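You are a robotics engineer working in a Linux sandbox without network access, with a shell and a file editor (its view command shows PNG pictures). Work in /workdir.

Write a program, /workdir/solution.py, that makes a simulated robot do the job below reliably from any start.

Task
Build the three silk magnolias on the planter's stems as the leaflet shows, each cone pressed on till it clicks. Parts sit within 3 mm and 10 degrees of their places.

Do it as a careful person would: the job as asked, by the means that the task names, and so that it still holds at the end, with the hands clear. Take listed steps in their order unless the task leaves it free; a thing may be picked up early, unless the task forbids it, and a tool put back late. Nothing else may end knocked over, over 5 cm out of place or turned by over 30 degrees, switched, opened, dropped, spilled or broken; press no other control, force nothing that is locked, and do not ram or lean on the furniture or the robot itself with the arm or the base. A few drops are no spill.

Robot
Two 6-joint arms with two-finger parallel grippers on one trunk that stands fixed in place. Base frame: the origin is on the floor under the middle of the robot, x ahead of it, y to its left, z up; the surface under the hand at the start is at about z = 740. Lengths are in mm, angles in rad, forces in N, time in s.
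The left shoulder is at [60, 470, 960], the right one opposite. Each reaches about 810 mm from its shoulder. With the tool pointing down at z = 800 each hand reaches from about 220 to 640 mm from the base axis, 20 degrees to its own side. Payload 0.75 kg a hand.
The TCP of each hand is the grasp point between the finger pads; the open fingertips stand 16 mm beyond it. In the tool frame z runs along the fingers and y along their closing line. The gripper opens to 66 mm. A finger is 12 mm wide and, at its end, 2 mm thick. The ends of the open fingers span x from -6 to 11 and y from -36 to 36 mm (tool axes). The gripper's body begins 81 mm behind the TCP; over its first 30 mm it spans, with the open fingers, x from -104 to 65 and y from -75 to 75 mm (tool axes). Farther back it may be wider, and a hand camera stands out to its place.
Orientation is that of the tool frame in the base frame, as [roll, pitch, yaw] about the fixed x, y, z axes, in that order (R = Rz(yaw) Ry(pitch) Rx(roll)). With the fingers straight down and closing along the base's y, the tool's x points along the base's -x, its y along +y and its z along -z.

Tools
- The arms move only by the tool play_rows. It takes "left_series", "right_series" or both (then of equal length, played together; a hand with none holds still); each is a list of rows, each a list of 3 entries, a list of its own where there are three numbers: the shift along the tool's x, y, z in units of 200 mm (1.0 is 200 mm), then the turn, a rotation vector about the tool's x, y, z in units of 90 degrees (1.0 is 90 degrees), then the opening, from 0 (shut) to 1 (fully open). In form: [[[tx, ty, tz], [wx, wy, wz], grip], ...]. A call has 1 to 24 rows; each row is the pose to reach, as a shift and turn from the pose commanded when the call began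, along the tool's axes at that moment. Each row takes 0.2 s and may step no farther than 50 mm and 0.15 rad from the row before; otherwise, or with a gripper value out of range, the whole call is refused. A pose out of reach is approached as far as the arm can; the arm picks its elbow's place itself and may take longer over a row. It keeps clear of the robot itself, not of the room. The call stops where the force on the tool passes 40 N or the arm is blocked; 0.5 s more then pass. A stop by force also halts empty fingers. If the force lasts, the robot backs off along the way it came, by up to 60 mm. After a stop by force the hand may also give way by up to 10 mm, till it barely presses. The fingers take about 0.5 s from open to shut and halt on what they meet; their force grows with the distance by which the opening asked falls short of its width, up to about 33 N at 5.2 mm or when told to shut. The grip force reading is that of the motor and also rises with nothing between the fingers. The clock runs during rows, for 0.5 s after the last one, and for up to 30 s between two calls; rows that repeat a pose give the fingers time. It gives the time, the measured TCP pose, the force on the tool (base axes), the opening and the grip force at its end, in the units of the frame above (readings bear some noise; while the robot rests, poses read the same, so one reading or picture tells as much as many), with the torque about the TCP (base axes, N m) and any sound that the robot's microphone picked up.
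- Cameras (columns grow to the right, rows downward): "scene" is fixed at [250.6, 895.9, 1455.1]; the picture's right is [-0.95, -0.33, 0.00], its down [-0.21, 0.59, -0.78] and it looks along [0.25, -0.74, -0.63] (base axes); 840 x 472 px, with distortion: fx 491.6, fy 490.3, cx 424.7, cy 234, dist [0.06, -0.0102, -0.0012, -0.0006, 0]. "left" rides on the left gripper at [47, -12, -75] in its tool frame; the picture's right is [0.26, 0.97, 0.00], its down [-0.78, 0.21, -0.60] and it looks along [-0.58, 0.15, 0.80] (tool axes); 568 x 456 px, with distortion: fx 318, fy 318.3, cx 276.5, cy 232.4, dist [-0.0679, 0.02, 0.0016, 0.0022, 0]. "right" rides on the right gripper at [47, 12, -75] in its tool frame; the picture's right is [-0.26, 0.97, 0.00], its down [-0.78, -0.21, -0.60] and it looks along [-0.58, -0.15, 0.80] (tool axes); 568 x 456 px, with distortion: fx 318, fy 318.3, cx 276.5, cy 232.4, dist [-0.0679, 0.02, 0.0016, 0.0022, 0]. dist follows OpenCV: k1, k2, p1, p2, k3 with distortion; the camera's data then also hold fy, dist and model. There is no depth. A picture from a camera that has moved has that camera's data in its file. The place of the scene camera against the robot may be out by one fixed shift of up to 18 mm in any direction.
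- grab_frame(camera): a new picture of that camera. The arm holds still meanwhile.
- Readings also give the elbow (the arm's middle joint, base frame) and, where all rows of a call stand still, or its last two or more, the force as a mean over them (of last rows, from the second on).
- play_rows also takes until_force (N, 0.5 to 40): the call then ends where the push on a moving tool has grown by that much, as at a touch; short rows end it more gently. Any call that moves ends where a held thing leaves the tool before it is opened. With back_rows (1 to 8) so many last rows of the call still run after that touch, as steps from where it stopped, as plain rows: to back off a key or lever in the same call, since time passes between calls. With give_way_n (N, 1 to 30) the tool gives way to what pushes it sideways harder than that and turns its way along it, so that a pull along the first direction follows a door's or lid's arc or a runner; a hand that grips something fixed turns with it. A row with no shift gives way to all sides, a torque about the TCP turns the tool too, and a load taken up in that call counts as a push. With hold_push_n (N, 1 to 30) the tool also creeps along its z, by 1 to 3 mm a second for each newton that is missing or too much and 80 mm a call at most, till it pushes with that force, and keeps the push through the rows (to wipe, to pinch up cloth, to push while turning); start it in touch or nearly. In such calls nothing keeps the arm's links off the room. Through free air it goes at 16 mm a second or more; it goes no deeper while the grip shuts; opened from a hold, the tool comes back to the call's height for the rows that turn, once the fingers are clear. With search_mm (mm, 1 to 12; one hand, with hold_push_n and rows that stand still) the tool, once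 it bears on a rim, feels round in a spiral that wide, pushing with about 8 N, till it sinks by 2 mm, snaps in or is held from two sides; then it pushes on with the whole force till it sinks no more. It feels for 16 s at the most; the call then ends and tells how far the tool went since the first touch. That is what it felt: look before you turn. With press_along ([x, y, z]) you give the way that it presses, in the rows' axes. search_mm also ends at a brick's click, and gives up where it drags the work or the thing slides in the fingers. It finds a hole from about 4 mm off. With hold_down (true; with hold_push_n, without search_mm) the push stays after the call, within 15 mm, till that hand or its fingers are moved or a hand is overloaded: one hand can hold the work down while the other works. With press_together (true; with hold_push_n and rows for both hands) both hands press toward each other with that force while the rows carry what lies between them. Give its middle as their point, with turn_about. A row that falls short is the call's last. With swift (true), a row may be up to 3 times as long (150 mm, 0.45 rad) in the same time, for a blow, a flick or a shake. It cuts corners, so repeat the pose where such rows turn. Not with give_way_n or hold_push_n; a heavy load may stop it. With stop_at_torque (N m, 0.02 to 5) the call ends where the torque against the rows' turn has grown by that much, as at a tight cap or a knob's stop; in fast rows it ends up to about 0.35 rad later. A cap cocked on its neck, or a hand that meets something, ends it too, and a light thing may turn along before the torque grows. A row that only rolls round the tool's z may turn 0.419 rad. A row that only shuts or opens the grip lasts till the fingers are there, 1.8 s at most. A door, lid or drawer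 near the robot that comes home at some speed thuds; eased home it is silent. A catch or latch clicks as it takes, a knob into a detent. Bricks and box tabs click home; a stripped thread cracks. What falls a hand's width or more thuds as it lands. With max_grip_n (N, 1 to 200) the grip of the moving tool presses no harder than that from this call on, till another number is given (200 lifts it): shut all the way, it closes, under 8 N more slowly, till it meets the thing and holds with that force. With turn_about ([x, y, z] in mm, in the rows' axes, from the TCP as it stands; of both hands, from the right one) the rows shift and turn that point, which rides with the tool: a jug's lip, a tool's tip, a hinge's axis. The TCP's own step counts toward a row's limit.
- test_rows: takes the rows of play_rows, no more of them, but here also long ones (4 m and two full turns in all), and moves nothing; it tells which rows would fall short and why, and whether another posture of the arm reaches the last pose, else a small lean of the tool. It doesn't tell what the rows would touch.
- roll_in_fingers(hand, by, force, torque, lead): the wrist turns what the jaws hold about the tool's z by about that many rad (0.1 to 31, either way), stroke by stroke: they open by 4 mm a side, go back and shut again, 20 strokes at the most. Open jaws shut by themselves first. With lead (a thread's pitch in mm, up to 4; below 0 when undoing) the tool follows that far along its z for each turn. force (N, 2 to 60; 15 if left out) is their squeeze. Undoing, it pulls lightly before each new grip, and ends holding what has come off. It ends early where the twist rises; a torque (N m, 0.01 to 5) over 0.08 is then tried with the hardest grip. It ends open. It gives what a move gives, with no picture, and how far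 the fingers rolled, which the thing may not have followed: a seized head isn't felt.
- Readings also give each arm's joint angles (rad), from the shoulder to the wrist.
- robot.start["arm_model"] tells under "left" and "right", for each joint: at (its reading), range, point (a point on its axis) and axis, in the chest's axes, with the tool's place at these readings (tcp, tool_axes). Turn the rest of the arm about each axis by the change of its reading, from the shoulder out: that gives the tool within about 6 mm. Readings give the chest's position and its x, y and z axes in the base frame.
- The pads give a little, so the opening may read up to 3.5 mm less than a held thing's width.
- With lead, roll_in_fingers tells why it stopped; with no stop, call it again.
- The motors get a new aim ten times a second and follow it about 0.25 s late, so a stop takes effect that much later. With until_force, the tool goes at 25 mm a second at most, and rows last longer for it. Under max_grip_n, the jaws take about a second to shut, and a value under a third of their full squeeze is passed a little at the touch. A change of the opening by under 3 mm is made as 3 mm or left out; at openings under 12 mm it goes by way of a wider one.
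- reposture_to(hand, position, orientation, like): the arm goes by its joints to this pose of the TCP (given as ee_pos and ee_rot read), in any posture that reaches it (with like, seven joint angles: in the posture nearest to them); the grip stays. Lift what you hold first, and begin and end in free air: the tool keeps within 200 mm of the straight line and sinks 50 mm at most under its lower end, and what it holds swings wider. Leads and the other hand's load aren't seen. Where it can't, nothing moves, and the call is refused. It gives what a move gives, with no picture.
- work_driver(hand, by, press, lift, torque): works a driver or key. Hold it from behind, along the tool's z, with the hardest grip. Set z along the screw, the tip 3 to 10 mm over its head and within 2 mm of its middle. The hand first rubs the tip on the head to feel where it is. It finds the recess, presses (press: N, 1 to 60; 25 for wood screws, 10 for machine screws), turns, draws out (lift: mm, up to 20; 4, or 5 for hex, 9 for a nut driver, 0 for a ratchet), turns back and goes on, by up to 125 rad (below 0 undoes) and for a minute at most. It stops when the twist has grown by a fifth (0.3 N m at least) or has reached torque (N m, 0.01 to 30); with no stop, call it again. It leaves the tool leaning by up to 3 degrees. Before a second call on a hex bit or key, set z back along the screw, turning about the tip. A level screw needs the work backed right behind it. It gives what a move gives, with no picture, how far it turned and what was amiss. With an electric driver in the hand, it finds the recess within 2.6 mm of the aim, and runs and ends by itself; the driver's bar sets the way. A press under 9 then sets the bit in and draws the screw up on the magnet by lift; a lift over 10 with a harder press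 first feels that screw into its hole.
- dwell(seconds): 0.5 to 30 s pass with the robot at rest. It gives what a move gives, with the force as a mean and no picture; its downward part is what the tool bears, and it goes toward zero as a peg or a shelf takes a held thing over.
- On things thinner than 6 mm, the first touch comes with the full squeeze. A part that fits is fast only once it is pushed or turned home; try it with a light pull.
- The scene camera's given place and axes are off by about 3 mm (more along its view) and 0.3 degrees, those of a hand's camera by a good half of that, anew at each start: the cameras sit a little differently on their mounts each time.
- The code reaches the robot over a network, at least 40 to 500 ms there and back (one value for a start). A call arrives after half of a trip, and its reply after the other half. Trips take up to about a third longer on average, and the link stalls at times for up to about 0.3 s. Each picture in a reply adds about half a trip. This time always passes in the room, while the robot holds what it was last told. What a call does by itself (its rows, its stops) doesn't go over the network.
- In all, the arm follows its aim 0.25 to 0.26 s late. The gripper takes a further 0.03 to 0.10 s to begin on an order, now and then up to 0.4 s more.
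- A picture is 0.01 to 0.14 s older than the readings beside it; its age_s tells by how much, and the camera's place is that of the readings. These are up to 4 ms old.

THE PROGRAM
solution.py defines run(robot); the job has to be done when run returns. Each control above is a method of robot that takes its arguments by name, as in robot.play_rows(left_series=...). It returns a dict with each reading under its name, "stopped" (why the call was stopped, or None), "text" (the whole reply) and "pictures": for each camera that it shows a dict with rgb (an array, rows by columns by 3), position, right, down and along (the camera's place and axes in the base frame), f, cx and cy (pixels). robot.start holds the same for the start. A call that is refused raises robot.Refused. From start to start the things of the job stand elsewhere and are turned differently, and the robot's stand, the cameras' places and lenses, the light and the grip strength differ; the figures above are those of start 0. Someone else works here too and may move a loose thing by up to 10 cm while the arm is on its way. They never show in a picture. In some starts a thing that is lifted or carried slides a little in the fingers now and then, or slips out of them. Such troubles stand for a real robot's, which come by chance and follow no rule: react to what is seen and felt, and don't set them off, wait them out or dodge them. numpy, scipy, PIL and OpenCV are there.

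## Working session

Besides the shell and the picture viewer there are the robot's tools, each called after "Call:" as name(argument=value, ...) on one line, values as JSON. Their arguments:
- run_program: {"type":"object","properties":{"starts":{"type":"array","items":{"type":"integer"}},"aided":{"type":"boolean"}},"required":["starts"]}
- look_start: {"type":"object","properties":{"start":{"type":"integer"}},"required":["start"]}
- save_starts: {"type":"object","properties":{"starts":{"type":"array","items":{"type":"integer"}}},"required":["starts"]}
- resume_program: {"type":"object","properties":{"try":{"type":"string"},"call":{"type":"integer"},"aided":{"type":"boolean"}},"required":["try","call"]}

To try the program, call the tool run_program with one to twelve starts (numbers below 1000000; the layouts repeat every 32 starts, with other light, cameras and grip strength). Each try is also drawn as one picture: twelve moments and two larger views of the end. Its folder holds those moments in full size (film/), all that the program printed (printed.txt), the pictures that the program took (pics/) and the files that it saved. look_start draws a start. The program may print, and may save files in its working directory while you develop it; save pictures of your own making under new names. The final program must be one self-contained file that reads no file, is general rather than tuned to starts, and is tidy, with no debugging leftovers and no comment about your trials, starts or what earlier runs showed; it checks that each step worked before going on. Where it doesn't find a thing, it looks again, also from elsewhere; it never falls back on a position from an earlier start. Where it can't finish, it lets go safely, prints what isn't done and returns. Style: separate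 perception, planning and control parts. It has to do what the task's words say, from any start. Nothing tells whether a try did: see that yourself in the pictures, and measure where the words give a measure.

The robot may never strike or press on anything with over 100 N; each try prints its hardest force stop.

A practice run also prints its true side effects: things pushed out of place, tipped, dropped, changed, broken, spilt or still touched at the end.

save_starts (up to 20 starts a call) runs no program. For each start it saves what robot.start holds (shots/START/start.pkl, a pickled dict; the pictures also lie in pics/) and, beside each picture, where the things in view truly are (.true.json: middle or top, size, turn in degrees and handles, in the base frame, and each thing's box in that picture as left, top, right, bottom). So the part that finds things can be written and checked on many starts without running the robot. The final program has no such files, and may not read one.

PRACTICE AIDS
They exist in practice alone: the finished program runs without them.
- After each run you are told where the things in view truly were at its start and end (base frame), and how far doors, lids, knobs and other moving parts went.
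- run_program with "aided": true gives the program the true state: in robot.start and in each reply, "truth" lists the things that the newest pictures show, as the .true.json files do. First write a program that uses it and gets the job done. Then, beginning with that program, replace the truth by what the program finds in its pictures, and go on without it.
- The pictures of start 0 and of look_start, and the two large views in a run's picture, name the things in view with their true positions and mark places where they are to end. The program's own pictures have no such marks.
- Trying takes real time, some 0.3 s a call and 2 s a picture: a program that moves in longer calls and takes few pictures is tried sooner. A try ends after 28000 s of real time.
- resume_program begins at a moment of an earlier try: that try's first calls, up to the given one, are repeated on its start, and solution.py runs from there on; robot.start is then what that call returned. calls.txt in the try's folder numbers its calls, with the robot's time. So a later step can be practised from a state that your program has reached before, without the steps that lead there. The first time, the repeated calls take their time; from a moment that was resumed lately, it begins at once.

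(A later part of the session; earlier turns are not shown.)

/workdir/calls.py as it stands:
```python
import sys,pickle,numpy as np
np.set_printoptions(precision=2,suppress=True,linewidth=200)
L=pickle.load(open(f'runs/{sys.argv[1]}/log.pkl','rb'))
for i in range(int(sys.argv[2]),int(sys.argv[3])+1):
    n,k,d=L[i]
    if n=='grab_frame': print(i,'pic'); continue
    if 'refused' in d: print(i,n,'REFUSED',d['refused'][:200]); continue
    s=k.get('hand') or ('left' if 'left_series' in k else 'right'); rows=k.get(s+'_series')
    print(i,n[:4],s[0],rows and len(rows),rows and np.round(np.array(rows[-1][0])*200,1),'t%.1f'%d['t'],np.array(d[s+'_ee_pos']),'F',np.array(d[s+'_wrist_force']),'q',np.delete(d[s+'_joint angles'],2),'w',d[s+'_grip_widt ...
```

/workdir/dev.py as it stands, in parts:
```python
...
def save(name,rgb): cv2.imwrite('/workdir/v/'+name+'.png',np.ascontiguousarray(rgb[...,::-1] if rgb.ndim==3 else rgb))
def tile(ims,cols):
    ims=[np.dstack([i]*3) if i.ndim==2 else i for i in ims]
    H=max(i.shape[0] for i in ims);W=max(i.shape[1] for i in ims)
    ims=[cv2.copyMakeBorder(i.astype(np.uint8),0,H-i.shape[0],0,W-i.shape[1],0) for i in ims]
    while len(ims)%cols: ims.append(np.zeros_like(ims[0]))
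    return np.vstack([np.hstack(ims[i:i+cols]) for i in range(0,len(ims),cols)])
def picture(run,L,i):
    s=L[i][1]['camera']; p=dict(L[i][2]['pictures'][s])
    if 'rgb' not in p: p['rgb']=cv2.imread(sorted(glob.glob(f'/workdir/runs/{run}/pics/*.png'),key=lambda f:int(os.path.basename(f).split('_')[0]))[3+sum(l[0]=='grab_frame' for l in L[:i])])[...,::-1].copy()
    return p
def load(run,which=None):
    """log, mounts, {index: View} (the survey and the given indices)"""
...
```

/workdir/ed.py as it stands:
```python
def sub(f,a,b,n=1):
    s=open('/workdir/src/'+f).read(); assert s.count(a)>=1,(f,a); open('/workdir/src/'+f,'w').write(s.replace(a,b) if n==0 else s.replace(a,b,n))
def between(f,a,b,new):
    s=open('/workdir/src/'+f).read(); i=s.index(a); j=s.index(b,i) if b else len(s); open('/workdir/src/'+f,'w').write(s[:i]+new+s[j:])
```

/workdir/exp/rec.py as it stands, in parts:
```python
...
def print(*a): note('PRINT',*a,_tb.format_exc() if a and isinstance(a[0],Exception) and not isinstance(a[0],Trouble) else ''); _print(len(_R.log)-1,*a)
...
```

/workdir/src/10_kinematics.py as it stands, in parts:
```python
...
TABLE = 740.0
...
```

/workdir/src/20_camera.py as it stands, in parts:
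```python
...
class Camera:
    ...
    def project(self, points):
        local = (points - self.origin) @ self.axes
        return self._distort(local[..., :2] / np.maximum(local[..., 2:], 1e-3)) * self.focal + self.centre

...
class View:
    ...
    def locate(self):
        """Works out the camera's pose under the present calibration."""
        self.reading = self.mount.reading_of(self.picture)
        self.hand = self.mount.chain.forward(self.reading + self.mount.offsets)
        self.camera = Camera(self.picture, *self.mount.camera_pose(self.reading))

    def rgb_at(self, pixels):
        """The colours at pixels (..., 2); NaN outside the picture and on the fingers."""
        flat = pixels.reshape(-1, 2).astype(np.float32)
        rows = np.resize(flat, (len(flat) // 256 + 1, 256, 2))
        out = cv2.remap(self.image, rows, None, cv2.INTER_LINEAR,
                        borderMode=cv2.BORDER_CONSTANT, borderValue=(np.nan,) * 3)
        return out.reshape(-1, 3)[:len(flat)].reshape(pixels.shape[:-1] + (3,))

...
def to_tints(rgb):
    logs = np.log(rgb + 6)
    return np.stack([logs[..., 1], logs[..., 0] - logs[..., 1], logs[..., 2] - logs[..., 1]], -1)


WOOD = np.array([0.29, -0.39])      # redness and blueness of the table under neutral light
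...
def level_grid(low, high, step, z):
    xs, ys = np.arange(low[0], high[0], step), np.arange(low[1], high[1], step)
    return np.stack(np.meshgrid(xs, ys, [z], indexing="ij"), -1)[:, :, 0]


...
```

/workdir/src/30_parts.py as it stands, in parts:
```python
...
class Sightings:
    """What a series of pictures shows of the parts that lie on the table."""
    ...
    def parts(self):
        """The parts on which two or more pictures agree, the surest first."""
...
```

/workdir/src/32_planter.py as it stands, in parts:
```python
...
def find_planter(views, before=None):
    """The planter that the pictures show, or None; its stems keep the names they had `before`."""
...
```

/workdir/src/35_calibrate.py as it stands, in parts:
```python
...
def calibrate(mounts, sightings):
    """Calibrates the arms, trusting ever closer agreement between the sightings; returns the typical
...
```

View /workdir/v/a.png

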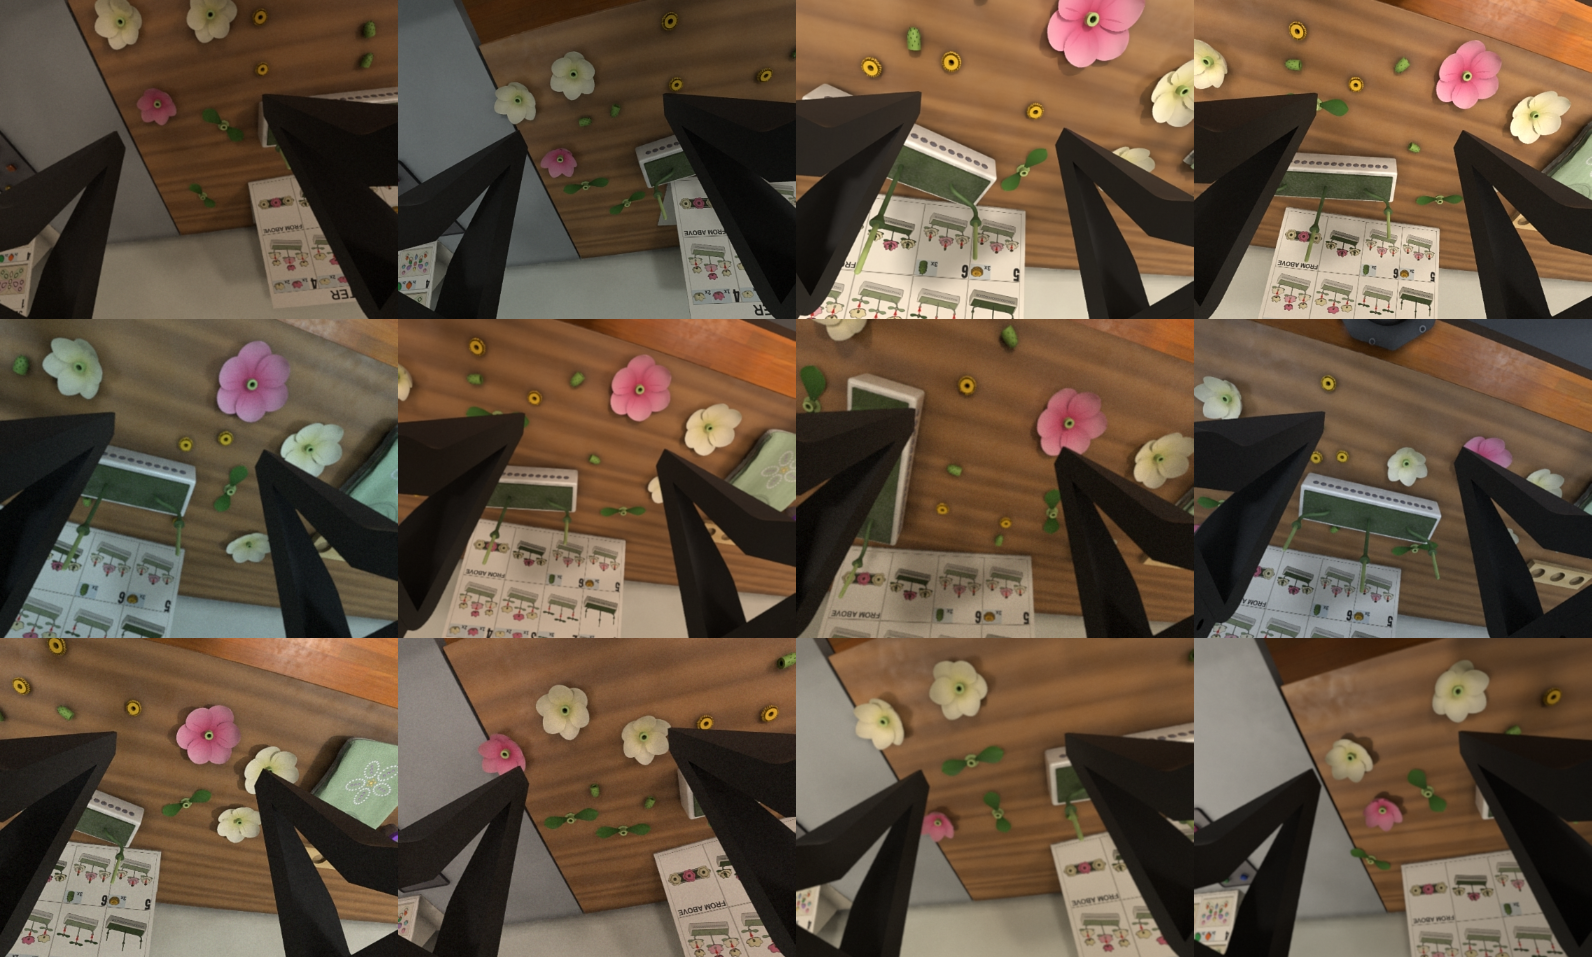

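```bash
cd /workdir; grep -n "tints\[0\]\|tints\[:, 0\]\|\.image\|rgb_at\|\.cast\|to_tints\|light" src/*.py | cut -c1-170
```

```text
src/20_camera.py:18:        self.cast = np.zeros(3)         # the camera's colour cast, as light, red and blue
src/20_camera.py:122:        self.image = cv2.GaussianBlur(np.asarray(picture["rgb"], np.float32), (0, 0), 0.6)
src/20_camera.py:124:        fingers = np.zeros(self.image.shape[:2], np.uint8)
src/20_camera.py:130:        dark = near & (self.image.max(2) < 70) & (np.ptp(self.image, axis=2) < 14) & (opening > 30)
src/20_camera.py:132:        self.image[cv2.dilate(covered, np.ones((3, 3), np.uint8)) > 0] = np.nan
src/20_camera.py:140:    def rgb_at(self, pixels):
src/20_camera.py:144:        out = cv2.remap(self.image, rows, None, cv2.INTER_LINEAR,
src/20_camera.py:150:        return np.moveaxis(to_tints(self.rgb_at(self.camera.project(points))) - self.mount.cast, -1, 0)
src/20_camera.py:157:def to_tints(rgb):
src/20_camera.py:162:WOOD = np.array([0.29, -0.39])      # redness and blueness of the table under neutral light
src/20_camera.py:167:    tints = np.concatenate([to_tints(view.image[::3, ::3]).reshape(-1, 3) for view in views])
src/20_camera.py:168:    tints = tints[tints[:, 0] > 3.9, 1:]
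src/20_camera.py:172:    mount.cast[1:] = centre - WOOD
src/20_camera.py:188:    return (abs(tints[1] - 0.055) < 0.115) & (tints[2] > -0.5) & (tints[2] < -0.085) & (tints[0] > 4.1)
src/20_camera.py:204:    return to_tints(rgb) @ [0, -40, -12]
src/20_camera.py:208:    return to_tints(rgb) @ [0, -20, 20]
src/20_camera.py:254:    rgb = view.rgb_at(view.camera.project(points)[:, None] + normals[:, None] * steps[:, None])
src/30_parts.py:89:    light = cv2.GaussianBlur(view.tints(grid)[0], (5, 5), 0.7)
src/30_parts.py:90:    ring = np.min([np.roll(light, step, (0, 1)) for step in np.round(circle(12)[:, :2] * 5.1).astype(int)], 0)
src/30_parts.py:91:    depth = np.nan_to_num(ring - light)
src/30_parts.py:101:        seen = np.isfinite(tints[0])
src/30_parts.py:132:    votes = np.array([np.where(np.isfinite(tints[0]), 2.0 * test(tints) - 1, 0)
src/30_parts.py:408:        inside, outside = (to_tints(view.rgb_at(pixels[0] + shift + way)) for way in (across, -across))
src/32_planter.py:82:    soil = (is_green(tints).sum(0) - is_wood(tints).sum(0)) / (np.isfinite(tints[0]).sum(0) + 0.5)
src/32_planter.py:106:    light = np.nan_to_num(view.tints(grid)[0], nan=3.0)
src/32_planter.py:109:    depth = cv2.filter2D(light, -1, halo / halo.sum() - spot / spot.sum())
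src/40_scene.py:24:        self.unseen[np.isfinite(tints[0]) & good_sight(eye, self.grid) & planter.shows(eye, self.grid)] *= 0.35
src/56_lookouts.py:45:            free = np.pad(np.isfinite(sample.image[..., 0]), 1)
src/62_hand.py:274:        """Bears lightly on a pin's tip at this height; tells whether the held part goes over it."""
```

```bash
cd /workdir; export OMP_NUM_THREADS=1 OPENBLAS_NUM_THREADS=1; cp -r src src_run025; cat > e.py <<'E'
from ed import *
between('20_camera.py','WOOD = np.array','def is_green','''WOOD = np.array([4.5, 0.283, -0.373])       # the table's tints under neutral light


def balance_colours(mount, views):
    """Takes the camera's colour cast from the commonest colour that it sees in the middle of the table."""
    grid = level_grid((300, -250), (650, 400), 5.0, TABLE).reshape(-1, 3)
    tints = np.concatenate([to_tints(view.rgb_at(view.camera.project(grid))) for view in views])
    tints = tints[tints[:, 0] > 3.4]
    centre = np.median(tints, axis=0)
    for reach in (0.14, 0.1, 0.07, 0.07):
        centre = np.median(tints[np.linalg.norm((tints - centre)[:, 1:], axis=1) < reach], axis=0)
    mount.cast = centre - WOOD


def is_wood(tints):
    return (abs(tints[1] - 0.29) < 0.11) & (abs(tints[2] + 0.41) < 0.17)


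''')
E
python3 e.py; sed -n 155,190p src/20_camera.py; grep -n WOOD src/*.py; cat > t_surv.py <<'E'
from dev import *
import sys
for r in sorted(glob.glob('runs/'+sys.argv[1])):
    r=os.path.basename(r); s=int(r.split('start')[1])
    L,M,V=load(r,[])
    for m in M.values(): m.errors=np.zeros(17)
    vs=list(V.values())[:18]
    for v in vs: v.locate()
    S=Sightings(vs); c=calibrate(list(M.values()),S); p=find_planter(S.views); P=S.parts()
    print(r,len(S.holes),round(c,2),None if p is None else p.pose,len(P),M['left'].cast,M['right'].cast,flush=True)
E
python3 t_surv.py '025_start9*'
```

```text
def to_tints(rgb):
    logs = np.log(rgb + 6)
    return np.stack([logs[..., 1], logs[..., 0] - logs[..., 1], logs[..., 2] - logs[..., 1]], -1)


WOOD = np.array([4.5, 0.283, -0.373])       # the table's tints under neutral light


def balance_colours(mount, views):
    """Takes the camera's colour cast from the commonest colour that it sees in the middle of the table."""
    grid = level_grid((300, -250), (650, 400), 5.0, TABLE).reshape(-1, 3)
    tints = np.concatenate([to_tints(view.rgb_at(view.camera.project(grid))) for view in views])
    tints = tints[tints[:, 0] > 3.4]
    centre = np.median(tints, axis=0)
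    for reach in (0.14, 0.1, 0.07, 0.07):
        centre = np.median(tints[np.linalg.norm((tints - centre)[:, 1:], axis=1) < reach], axis=0)
    mount.cast = centre - WOOD


def is_wood(tints):
    return (abs(tints[1] - 0.29) < 0.11) & (abs(tints[2] + 0.41) < 0.17)


def is_green(tints):
    return (tints[1] < 0.04) & (tints[1] + tints[2] < -0.42)


def is_leaf(tints):
    return is_green(tints) & (tints[1] < -0.25)


def is_cream(tints):
    return (abs(tints[1] - 0.055) < 0.115) & (tints[2] > -0.5) & (tints[2] < -0.085) & (tints[0] > 4.1)

src/20_camera.py:162:WOOD = np.array([4.5, 0.283, -0.373])       # the table's tints under neutral light
src/20_camera.py:173:    mount.cast = centre - WOOD
025_start90 78 0.13 [580.67 118.97   1.95] 15 [ 0.08 -0.22  0.16] [-0.02  0.01  0.01]
025_start91 71 0.13 [459.51 174.03   1.57] 14 [-0.1  -0.02 -0.01] [ 0.03  0.01 -0.05]
025_start92 69 0.12 [510.75  70.14   1.55] 15 [ 0.01 -0.02  0.03] [0.04 0.   0.01]
```

```bash
cd /workdir; export OMP_NUM_THREADS=1 OPENBLAS_NUM_THREADS=1; python3 cones.py '025*'; awk '$1>=505 && $1<=720' runs/025_start83/notes.txt | grep -v "look\|lower\|pinS" | cut -c1-150 | sed 's/array//g'; sed -n 335,385p src/30_parts.py
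```

```text
025_start83  645 t-40. s 0 first -9.6 pre -9.6   7.9 w13.3 last   7.9 sinks 0 push       FAIL the cone has shifted in the fi
025_start83  542 t-40. s-1 first -8.6 pre -8.6  -6.5 w13.8 last  -6.5 sinks 0 push       FAIL the cone has shifted in the fi
025_start83  570 t-40. s-1 first -5.2 pre -5.2   4.1 w13.8 last   4.1 sinks 0 push       FAIL the cone has shifted in the fi
025_start91  369 t-40. s 1 first -3.5 pre -3.5   2.9 w13.3 last   2.9 sinks 0 push       FAIL the cone has shifted in the fi
025_start83  592 t-40. s-1 first -3.4 pre -3.2  10.0 w13.8 last   9.5 sinks 2 push  -8.0 OK
025_start89  553 t-40. s 0 first -2.8 pre -2.8   4.2 w13.9 last   4.2 sinks 0 push       FAIL the cone has shifted in the fi
025_start83  667 t-40. s 0 first -2.5 pre -2.5   1.1 w13.6 last   1.1 sinks 0 push       FAIL the cone has shifted in the fi
025_start82  412 t-40. s 1 first -0.6 pre -2.3   0.8 w13.6 last   0.8 sinks 0 push       FAIL the cone has shifted in the fi
025_start83  520 t-40. s-1 first -2.2 pre -2.2  -1.8 w13.8 last  -1.8 sinks 0 push       FAIL the cone has shifted in the fi
025_start89  445 t-40. s 1 first -1.8 pre -1.9   2.5 w13.9 last   2.5 sinks 1 push       FAIL the cone has shifted in the fi
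others OK 32 sinks [29, 3, 0, 0, 0, 0, 0, 0]
507 952   grip 13.6 [541.6 367.4 747.9]
514 965 MOVE cone [589. 366.] left [  0. -40.] -> -1 2.8
520 980   refind (([-5.8, -2.4]), '2') 
520 980 PRINT the cone or its neighbours lie otherwise than planned 
520 980 MOVE cone [583. 363.] left [  0. -40.] -> -1 2.8
526 997   refind (([1.2, 0.6]), '-6') 
533 1006   grip 13.8 [586.2 364.2 752.7]
535 1008   hold (([-2.2,  0.1, -1.2]), '-1.8') w 13.8 
535 1008 PRINT the cone has shifted in the fingers 
542 1020 MOVE cone [564. 351.] left [  0. -40.] -> -1 2.7
548 1035   refind (([0.2, 1.3]), '-2') 
555 1044   grip 13.8 [565.8 349.4 752.9]
557 1047   hold (([-8.6,  0. , -4.8]), '-6.5') w 13.8 
557 1047 PRINT the cone has shifted in the fingers 
564 1058 MOVE cone [561. 351.] left [  0. -40.] -> -1 2.7
570 1072   refind (([10.4, -9.8]), '3') 
570 1072 PRINT the cone or its neighbours lie otherwise than planned 
570 1072 MOVE cone [572. 341.] left [  0. -40.] -> -1 2.8
576 1088   refind (([0. , 0.3]), '-1') 
583 1097   grip 14.0 [574.2 335.8 752.9]
585 1099   hold (([-5.2, -0. , -2.9]), '4.1') w 13.8 
585 1099 PRINT the cone has shifted in the fingers 
592 1110 MOVE cone [563. 351.] left [  0. -40.] -> -1 2.7
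598 1125   refind (([ 0. , -4.5]), '1') 
605 1134   grip 13.8 [563.8 344.3 752.9]
607 1136   hold (([-3.4,  0. , -1.9]), '10.6') w 13.6 
610 1147   hold (([-3.2,  0. , -1.8]), '10.0') w 13.8 
617 1157   sink [ 0.4 -0.4 -2.3] elbow 0.97
618 1158   sink [ 1.4 -0.6 -6.4] elbow 0.96
619 1158   hold (([-3.2,  0. , -1.8]), '9.5') w 13.8 
619 1158   entered [ 1.2 -0.3 -6.3] pinerr [ 0.32 -0.87  0.  ]
620 1160 EVENT None snap
620 1160   push -8.0 [407.2 -29.1 914.5] [-0.6, -3.1, 16.6]
621 1161   push 0.0 [406.9 -28.8 913.3] [-8.5, 17.9, 5.9]
624 1165 MOVE cone [485. 439.] left [180.   0.] -> [455. 410.] 10.8
627 1172   refind (([ 0.7, -2.3]), '2') 
633 1181   grip 13.6 [485.9 439.3 748.2]
640 1192 MOVE cone [455. 410.] left [  0. -40.] -> 0 2.5
645 1205   refind (([ 3. , -5.1]), '-3') 
645 1205 PRINT the cone or its neighbours lie otherwise than planned 
645 1205 MOVE cone [458. 405.] left [  0. -40.] -> 0 2.5
651 1219   refind (([-0.7, -0.2]), '2') 
658 1229   grip 13.3 [458.4 400.2 753.1]
660 1231   hold (([-9.6,  0.1, -5.3]), '7.9') w 13.3 
660 1231 PRINT the cone has shifted in the fingers 
667 1242 MOVE cone [456. 412.] left [  0. -40.] -> 0 2.5
673 1256   refind (([4.2, 2.6]), '-0') 
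680 1265   grip 13.6 [463.1 415.1 753. ]
682 1267   hold (([-2.5,  0.1, -1.4]), '1.1') w 13.6 
682 1267 PRINT the cone has shifted in the fingers 
689 1278 MOVE cone [458. 396.] left [  0. -40.] -> 0 2.5
695 1292   refind (([-4. ,  4.4]), '-0') 
695 1292 PRINT the cone or its neighbours lie otherwise than planned 
695 1292 MOVE cone [454. 400.] left [  0. -40.] -> 0 2.5
701 1306   refind (([0.2, 0.1]), '-1') 
708 1316   grip 13.3 [456.4 402.6 752.6]
710 1318   hold (([-1.3,  0. , -0.7]), '1.6') w 13.3 
713 1326   hold (([-1. , -0. , -0.6]), '2.4') w 13.3 
715 1330   sink [ 1.1  0.1 -8.2] elbow 1.16
716 1330   hold (([-0.8, -0. , -0.4]), '6.0') w 13.3 
716 1330   entered [ 2.   0.4 -8.1] pinerr [ 0.05 -0.46  0.  ]
717 1332   push -8.0 [445.6  87.8 961.8] [0.0, 3.3, 9.3]
718 1333 EVENT None snap
718 1333   push -12.0 [445.8  88.1 961. ] [-0.7, -0.2, 13.5]
719 1334   push 0.0 [445.7  88.1 961. ] [-3.4, 11.2, 2.5]
    if best.share < 0.7:
        best = max([best, *(fit(*guess) for guess in product((-5, -2.5, 0, 2.5, 5), depths, pitches))],
                   key=lambda f: f.found * (1 - 0.015 * np.linalg.norm(f.values * [1, 1, 1, 40])))
    if best.share < 0.5:
        return hold if aslant else None
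    change = ways @ (slid(best.values).top - hold.top)
    return hold if hold.measured and (abs(change) < [0.7, 0.7, 3.0]).all() else slid(best.values)


def fit_cone_hold(view, hold):
    """How a cone that was taken with this hold sits in the fingers now, going by the green between them."""
    eye, middle = view.mount.place, hold.middle
    away = unit((PAD - eye) * [1, 0, 1])
    ways = np.array([np.cross([0, 1, 0], away), [0, 1, 0]])
    plane = level_grid((-22, -13), (22.1, 13.1), 0.5, 0.0).reshape(-1, 3)[:, :2]
    tints = view.tints(view.hand[0] + (PAD + plane @ ways) @ view.hand[1].T)
    green = np.nan_to_num(np.tanh(2.4 - np.array([1.1, 15, 3.1]) @ tints))
    votes = np.where(abs(plane[:, 1]) < 5.5, green, np.maximum(green, -0.15))   # the pads may hide its sides
    normals = circle(24)[:, :2].T
    extents = plane @ normals

    def moved(values):
        up, aside, pitch, yaw = values * [4.0, 0.3, 0.11, 0.03]
        swing = rot_vec([0, pitch, yaw])
        return Hold(hold.part, middle + [up, aside] @ ways + swing @ (hold.origin - middle), swing @ hold.axes)

    def misfit(values):
        guess = moved(values)
        rays = guess.origin + CONE_BODY @ guess.axes.T - eye
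        outline = (eye + rays * ((PAD - eye) @ away / (rays @ away))[:, None] - PAD) @ ways.T
        cover = np.clip(0.5 + ((outline @ normals).max(0) - extents).min(1) / 0.8, 0, 1)
        return 3.0 * (values ** 2).sum() - cover @ votes / 4

    first = min(np.outer(np.arange(-2, 2.1, 0.5), [1, 0, 0, 0]), key=misfit)
    options = {"initial_simplex": first + 0.4 * np.eye(5, 4, -1), "xatol": 0.02, "fatol": 0.05}
    return moved(minimize(misfit, first, method="Nelder-Mead", options=options).x)


# =============================================================================
# Perception: a part on its pin
# =============================================================================

# The rims of the lobes, which alternate round a part: (degrees, radius, height) from the tip down one side.
RIMS = {
    LEAF: ([(0, 59, 5), (14, 52.5, 6), (22.9, 41.7, 6.7), (25.6, 31, 4.7), (26, 18, 3)],) * 2,
    WIDE: ([(0, 55.7, 21.5), (14, 53.6, 19), (28, 47.3, 15)],
           [(0, 52.7, 23), (14, 51, 20.5), (28, 45.7, 17), (38, 36.6, 12), (43, 26, 8)]),
    NARROW: ([(0, 40.8, 29.5), (14, 39.1, 26), (28, 34.4, 18.5)],
             [(0, 38.4, 31.3), (14, 37, 28.3), (28, 33, 22), (40, 28.2, 15), (47, 21.5, 8.7)]),
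}
```

```bash
cd /workdir; export OMP_NUM_THREADS=1 OPENBLAS_NUM_THREADS=1; python3 calls.py 025_start83 546 558; python3 calls.py 025_start83 651 661; cat > t83.py <<'E'
from dev import *
ks=[548,557,570,585,651,660,701,710]
L,M,V=load('025_start83',ks)
ims=[np.asarray(V[k].picture['rgb'])[0:300,120:440] for k in ks]
save('a',tile([cv2.resize(i,None,fx=1.25,fy=1.25) for i in ims],4))
E
python3 t83.py
```

```text
546 play l 24 [  14.7 -391.6  193. ] t1033.8 [565.7 350.3 866.5] F [2.8 0.5 3.6] q [-0.    0.66  1.37  0.72  1.18 -1.84] w 49.7   
547 play l 4 [ 40.4 -15.6  50.4] t1035.3 [552.8 351.1 802.4] F [1.9 0.2 3.2] q [-0.    0.74  1.46  0.76  1.06 -1.97] w 49.7   
548 pic
549 play l 6 [24.7  5.6 27.9] t1037.6 [553.1 351.4 763.4] F [-8.3  0.2  5. ] q [-0.    0.84  1.43  0.78  1.03 -2.04] w 26.7   
550 play l 5 [ 9.3 -2.8 12.3] t1039.3 [553.6 352.6 752. ] F [-6.9  0.6  7.6] q [-0.01  0.86  1.43  0.8   1.01 -2.06] w 26.9   
551 play l 2 [-0.1 -2.3  2.3] t1040.3 [553.8 352.8 751.9] F [-10.5   0.    9.4] q [-0.01  0.87  1.43  0.8   1.02 -2.06] w 26.7   
552 play l 2 [-0.1 -2.5  2.4] t1041.4 [553.8 352.9 751.7] F [-6.9  1.4 10.1] q [-0.01  0.87  1.42  0.81  1.02 -2.07] w 26.5   
553 play l 2 [ 0.2 -1.7  2.4] t1042.5 [553.9 353.  751.7] F [-1.7  2.5 10.6] q [-0.02  0.88  1.42  0.82  1.03 -2.08] w 26.2   
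554 play l 1 [ -8.8   7.9 -10.9] t1043.4 [553.9 353.  751.8] F [-5.8  0.6  2.9] q [-0.02  0.88  1.42  0.81  1.03 -2.06] w 26.5   
555 play l 1 [0. 0. 0.] t1044.5 [552.9 348.6 751.9] F [-2.6  1.   1.3] q [-0.01  0.88  1.42  0.81  1.03 -2.06] w 13.8   
556 play l 7 [-33.5   0.1 -43.6] t1046.6 [552.6 349.4 798.7] F [12.6  0.6 -6.7] q [-0.01  0.78  1.43  0.77  1.1  -1.98] w 13.8   
557 pic
558 play l 4 [-1.1 -4.9 -0.5] t1048.7 [547.2 350.7 801. ] F [13.6  1.  -5.6] q [ 0.    0.74  1.47  0.75  1.07 -1.98] w 13.8   
651 pic
652 play l 6 [23.4  2.1 33.1] t1221.4 [452.4 411.5 764.5] F [ 1.3 -0.4  3.9] q [-0.03  0.84  1.44  0.37  1.45 -2.62] w 26.7   
653 play l 5 [9.4 4.6 7.8] t1223.1 [453.4 411.7 754.8] F [-12.8   0.9  10.7] q [-0.04  0.86  1.43  0.37  1.43 -2.62] w 26.7   
654 play l 2 [0.2 0.3 3.1] t1224.2 [453.7 411.6 754.7] F [-11.4   3.5  16.2] q [-0.04  0.87  1.43  0.37  1.44 -2.62] w 27.1   
655 play l 2 [-1.5 -1.4  3.2] t1225.2 [453.8 411.9 754.5] F [-6.1  2.1 15. ] q [-0.04  0.87  1.42  0.39  1.45 -2.62] w 27.1   
656 play l 2 [-2.8  0.   3.4] t1226.5 [453.8 412.2 754.5] F [-6.   4.6 15.7] q [-0.05  0.88  1.41  0.4   1.46 -2.62] w 26.9   
657 play l 1 [ -2.9   4.6 -12.9] t1227.6 [453.7 405.7 754.8] F [6.9 2.4 3.7] q [-0.03  0.88  1.41  0.4   1.45 -2.62] w 26.9   
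658 play l 1 [0. 0. 0.] t1228.6 [453.7 405.1 755. ] F [3.9 0.9 0. ] q [-0.03  0.88  1.41  0.4   1.45 -2.62] w 13.3   
659 play l 7 [-35.7  -2.3 -42.8] t1230.8 [452.5 405.5 803.3] F [ 7.8  0.8 -7. ] q [-0.03  0.77  1.44  0.39  1.53 -2.58] w 13.3   
660 pic
661 play l 4 [  7.  -10.6  -5.1] t1233.0 [451.4 417.8 804.5] F [12.2  0.3 -5.8] q [-0.05  0.76  1.45  0.36  1.52 -2.59] w 13.3   
```

View /workdir/v/a.png

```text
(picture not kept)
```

```bash
cd /workdir; cat src/60_arm.py
```

```text
# =============================================================================
# Control: the arms
# =============================================================================

FULL_OPENING = 66.0


class Trouble(Exception):
    """A step did not go as planned; the caller may look again and retry."""


class Stopped(Trouble):
    """The robot ended a move early."""


class OutOfReach(Trouble):
    """A move was not begun, as the arm could not have made it."""


class JointLag:
    """Learns how far each soft joint trails its command: a sag under load plus friction."""

    SAG = np.array([0.0, -2.9, -3.0, -3.0, -3.0, 0.0]) * 1e-3       # rad per N m
    FRICTION = np.array([2.2, 6.5, 5.5, 3.2, 5.0, 3.0]) * 1e-3      # rad, without load
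    FRICTION_GROWTH = np.array([0.0, 0.16, 0.22, 0.0, 0.0, 0.0])    # per N m

    def __init__(self):
        prior = np.array([1 / 1.0e-3, 1 / 2.5e-3]) ** 2
        self.normal = np.tile(np.diag(prior), (6, 1, 1))
        self.moment = prior * np.stack([self.SAG, self.FRICTION], -1)

    def _terms(self, load, direction):
        return np.stack([load, direction * (1 + self.FRICTION_GROWTH * abs(load))], -1)

    def predict(self, load, direction):
        factors = np.linalg.solve(self.normal, self.moment[..., None])[..., 0]
        return (self._terms(load, direction) * factors).sum(-1)

    def learn(self, load, direction, lag, moved):
        terms = self._terms(load, direction)
        miss = lag - self.predict(load, direction)
        weight = moved / (2e-3 ** 2 + miss ** 2)
        self.normal += weight[:, None, None] * terms[:, :, None] * terms[:, None, :]
        self.moment += (weight * lag)[:, None] * terms


class Arm:
    """One arm, driven in true joint angles: readings plus the calibrated offsets."""

    COMPLIANCE = np.array([4.0, 2.9, 3.0, 10.0, 10.0, 10.0]) * 1e-6     # rad per N mm
    HEAVY = np.array([0, 1, 1, 0, 0, 0])    # the joints that bear the arm's weight

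    def __init__(self, robot, side, arms):
        """`arms` holds both arms by their sides, as each reply of the robot tells of both."""
        self.robot, self.side, self.arms = robot, side, arms
        self.mount = Mount(side, robot.start)
        self.nominal = self.mount.nominal
        self.lag = JointLag()
        self.direction = np.ones(6)     # in which each joint moved last
        self.force = np.zeros(3)        # that the hand is told to exert
        self.opening = FULL_OPENING
        self.heard = ""                 # the sounds so far
        self._read(robot.start)
        self.command = self.reading.copy()
        self.anchored = False           # whether the command that the robot holds is known exactly

    @property
    def q(self):
        return self.reading + self.mount.offsets

    @property
    def pose(self):
        return self.mount.chain.forward(self.q)

    def _read(self, reply):
        self.reply = reply
        self.reading = self.nominal.inverse(*read_pose(reply, self.side))
        self.width = reply[self.side + "_grip_width"]
        self.bearing_force = reply[self.side + "_wrist_force"][2]
        self.heard += str(reply.get("heard") or "")

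    def _call(self, name, **arguments):
        try:
            reply = getattr(self.robot, name)(**arguments)
        except self.robot.Refused as refusal:
            raise OutOfReach(f"the {self.side} arm refused a move: {refusal}") from None
        for arm in self.arms.values():
            arm._read(reply)
            if reply["stopped"]:    # the robot then holds both arms where they are
                arm._guess_command(arm.reading)
        if reply["stopped"]:
            raise Stopped(f"the {self.side} arm was stopped: {reply['stopped']}")

    def _guess_command(self, command):
        self.command, self.force, self.anchored = command.copy(), np.zeros(3), False

    def anchor(self):
        """Sets the commanded pose outright, a little above where the hand is, unless it is known."""
        if not self.anchored:
            command = np.clip(self.reading - [0, 0.03, 0, 0, 0, 0], STOP_LOW + 0.02, STOP_HIGH - 0.02)
            position, axes = self.nominal.forward(command)
            with suppress(OutOfReach):      # the guess then has to do till the next try
                self._call("reposture_to", hand=self.side, position=position.tolist(),
                           orientation=Rotation.from_matrix(axes).as_euler("xyz").tolist(),
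                           like=list(self.reply[self.side + "_joint angles"]))
                self.command, self.force, self.anchored = command, np.zeros(3), True

    def play(self, commands, opening=None, swift=False):
        """Sends joint commands as rows of tool poses."""
        self.opening = self.opening if opening is None else opening
        commands = self._subdivide(np.clip(commands, STOP_LOW, STOP_HIGH), 3 if swift else 1)
        for first in range(0, len(commands), 24):
            batch = commands[first:first + 24]
            origin, frame = self.nominal.forward(self.command)
            positions, axes = self.nominal.forward(batch)
            shifts, turns = (positions - origin) @ frame / 200, log_rot(frame.T @ axes) / (np.pi / 2)
            rows = [[*pair, self.opening / FULL_OPENING] for pair in zip(shifts.tolist(), turns.tolist())]
            self._call("play_rows", swift=swift, **{self.side + "_series": rows})
            self.command = batch[-1]
            if "out of reach" in self.reply["text"]:
                self._guess_command(self.reading + self._lead(self.q))
                raise Stopped(f"the {self.side} arm fell short of a pose")

    def _span(self, a, b, count=8):
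        """The tool's greatest shift and turn in one of `count` equal steps between two postures."""
        positions, axes = self.nominal.forward(np.linspace(a, b, count + 1))
        return (np.linalg.norm(np.diff(positions, axis=0), axis=1).max(),
                np.linalg.norm(log_rot(np.swapaxes(axes[:-1], 1, 2) @ axes[1:]), axis=1).max())

    def _subdivide(self, commands, stretch):
        out = [self.command]
        for command in commands:
            count = 1
            while (np.divide(self._span(out[-1], command, count), stretch) > (49, 0.147)).any():
                count += 1
            out.extend(np.linspace(out[-1], command, count + 1)[1:])
        return np.array(out[1:])

    def _preload(self, q):
        """How far the commands lead the joints for the hand to exert its force."""
        position, axes = self.mount.chain.forward(q)
        return self.COMPLIANCE * (self.force @ self.mount.chain.jacobian(q, position + axes @ PAD))

    def _lead(self, q):
        """How far the commands must lead the joints for them to get to q, the way they are going."""
        return self.lag.predict(self.nominal.gravity_load(q), self.direction)

    def follow(self, path, opening=None, swift=False, insist=False):
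        """Moves through true joint postures, one a row, leading each joint by its lag.

        Joints that need not move keep their command, so that their friction holds them.
        To `insist` is to go on from the last command where the heavy joints have fallen short of it."""
        began = turning_point = self.q
        command, commands, was_going = self.command - self._preload(began), [], self.direction
        shortfall = np.maximum(was_going * (command - self.reading - self._lead(began)), 0) * insist * self.HEAVY
        for q in path:
            moving = abs(q - turning_point) > 5e-4
            self.direction = np.where(moving, np.sign(q - turning_point), self.direction)
            turning_point = np.where(moving, q, turning_point)
            lead = self._lead(q) + shortfall * was_going * (self.direction == was_going)
            command = np.where(moving, q - self.mount.offsets + lead, command)
            commands.append(command + self._preload(q))
        self.play(commands + commands[-1:], opening, swift)

    def learn_lag(self, began):
        """Learns from a move through free air."""
        if self.anchored:
            self.lag.learn(self.nominal.gravity_load(self.q), self.direction, self.command - self.reading,
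                           (self.q - began) * self.direction > 0.01)

    def push(self, force):
        """Has the hand exert this force (N) on what it holds, from now on."""
        before, self.force = self._preload(self.q), np.array(force, float)
        self.play([self.command + share * (self._preload(self.q) - before) for share in (0.5, 1.0, 1.0)])

    def relax(self):
        """Stops bearing on what the hand has set down, so that it won't sink as it lets go."""
        neutral = self.reading + self.lag.predict(self.nominal.gravity_load(self.q), 0.0)
        self.play([np.where(self.HEAVY, neutral, self.command)])

    def grip(self, opening):
        self.play([self.command], opening)

    def look(self):
        picture = self.robot.grab_frame(camera=self.side)["pictures"][self.side]
        self.mount.compare(picture, *read_pose(self.reply, self.side))
        view = View(picture, self.mount, self.width)
        self.reading = view.reading
        return view

    def posture(self, position, axes):
        q = self.mount.chain.inverse(position, axes)
        if joint_margin(q) < -0.03:
            raise OutOfReach(f"a pose is out of the {self.side} arm's reach")
        return q

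    def glide(self, postures, pace=1.0, opening=None):
        """Moves straight in joint space through the postures, easing in and out.

        It goes slowly where the elbow is nearly stretched, as friction reads as a great force there."""
        path = [self.q]
        for goal in postures:
            start = path[-1]
            shares = np.linspace(0, 1, 41)
            stretched = np.clip(1.5 - (start + shares[1:, None] * (goal - start))[:, 2], 0, 1)
            rows = np.maximum(max(np.divide(self._span(start, goal), (55, 0.3))) * 8 * (1 + stretched),
                              abs(goal - start)[2] / 0.16 * (1 + 2 * stretched)) / pace / 40
            rows = np.r_[0, np.cumsum(rows + 1e-6)]
            count = int(np.ceil(rows[-1])) + 1
            even = np.linspace(0.4, rows[-1] - 0.4, count - 1) if rows[-1] > 1 else [rows[-1] / 2]
            path.extend(start + share * (goal - start) for share in np.interp([*even, rows[-1]], rows, shares))
        path.insert(-1, 0.2 * path[-2] + 0.8 * path[-1])
        self.follow(path[1:], opening, swift=True)
        self.learn_lag(path[0])

    def travel(self, room, goal, opening=None, load=None):
        """Goes to a posture by a route that is clear of everything."""
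        self.anchor()
        route = find_route(self.mount.chain, room, self.q, goal, max(opening or 0, self.width), load)
        if route is None:
            raise Trouble(f"there is no clear route for the {self.side} arm")
        self.glide(route, 1.0 if load is None else 0.75, opening)

    def slide(self, position, axes, step=12.0, opening=None, free=False, insist=False):
        """Moves the hand along a straight line; `free` tells that it touches nothing on the way."""
        began, (start, start_axes) = self.q, self.pose
        twist = log_rot(axes @ start_axes.T)
        count = int(max(np.linalg.norm(position - start), 100 * np.linalg.norm(twist)) / step) + 1
        shares = np.r_[np.arange(1, count) / count, 1 - 0.3 / count, 1.0][:, None]
        path = self.mount.chain.inverse(start + shares * (position - start), rot_vec(shares * twist) @ start_axes)
        if (joint_margin(path).min() < min(joint_margin(began), 0) - 0.08
                or abs(np.diff(path, axis=0, prepend=[began])).max() > 0.5):
            raise OutOfReach(f"a line is out of the {self.side} arm's reach")
        self.follow(path, opening, insist=insist)
        if free:
            self.learn_lag(began)

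    def trim(self, point, target, across, height, tries):
        """Brings a point (in tool axes) onto a target by small steps.

        The wrist joints do the level part, as they step finest; the shoulder sets the height."""
        def damped(slopes, miss):
            return np.linalg.solve(slopes.T @ slopes + 100 * np.eye(len(miss)), slopes.T @ miss)

        for _ in range(tries):
            position, axes = self.pose
            miss = target - position - axes @ point
            if np.linalg.norm(miss[:2]) < across and abs(miss[2]) < height:
                break
            slopes, step = self.mount.chain.jacobian(self.q, target - miss), np.zeros(6)
            step[3:5] = damped(slopes[:2, 3:5], miss[:2])
            if abs(miss[2] - slopes[2] @ step) > height:
                step[[1, 3, 4]] = damped(slopes[:, [1, 3, 4]], miss)
            self.follow([self.q + 0.9 * step], insist=True)

    def sink(self, depth, force=0.0):
        """Lowers the hand by the shoulder alone, which keeps it from straying sideways: by `depth`,
        and by as much more as makes it bear with `force` on whatever it meets there."""
        lever = -self.mount.chain.jacobian(self.q, self.pose[0])[2, 1]
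        step = np.eye(6)[1] * (depth / lever + 1.3 * force * lever * self.COMPLIANCE[1])
        self.follow([self.q + share * step for share in (0.25, 0.5, 0.75, 1.0)], insist=True)
```

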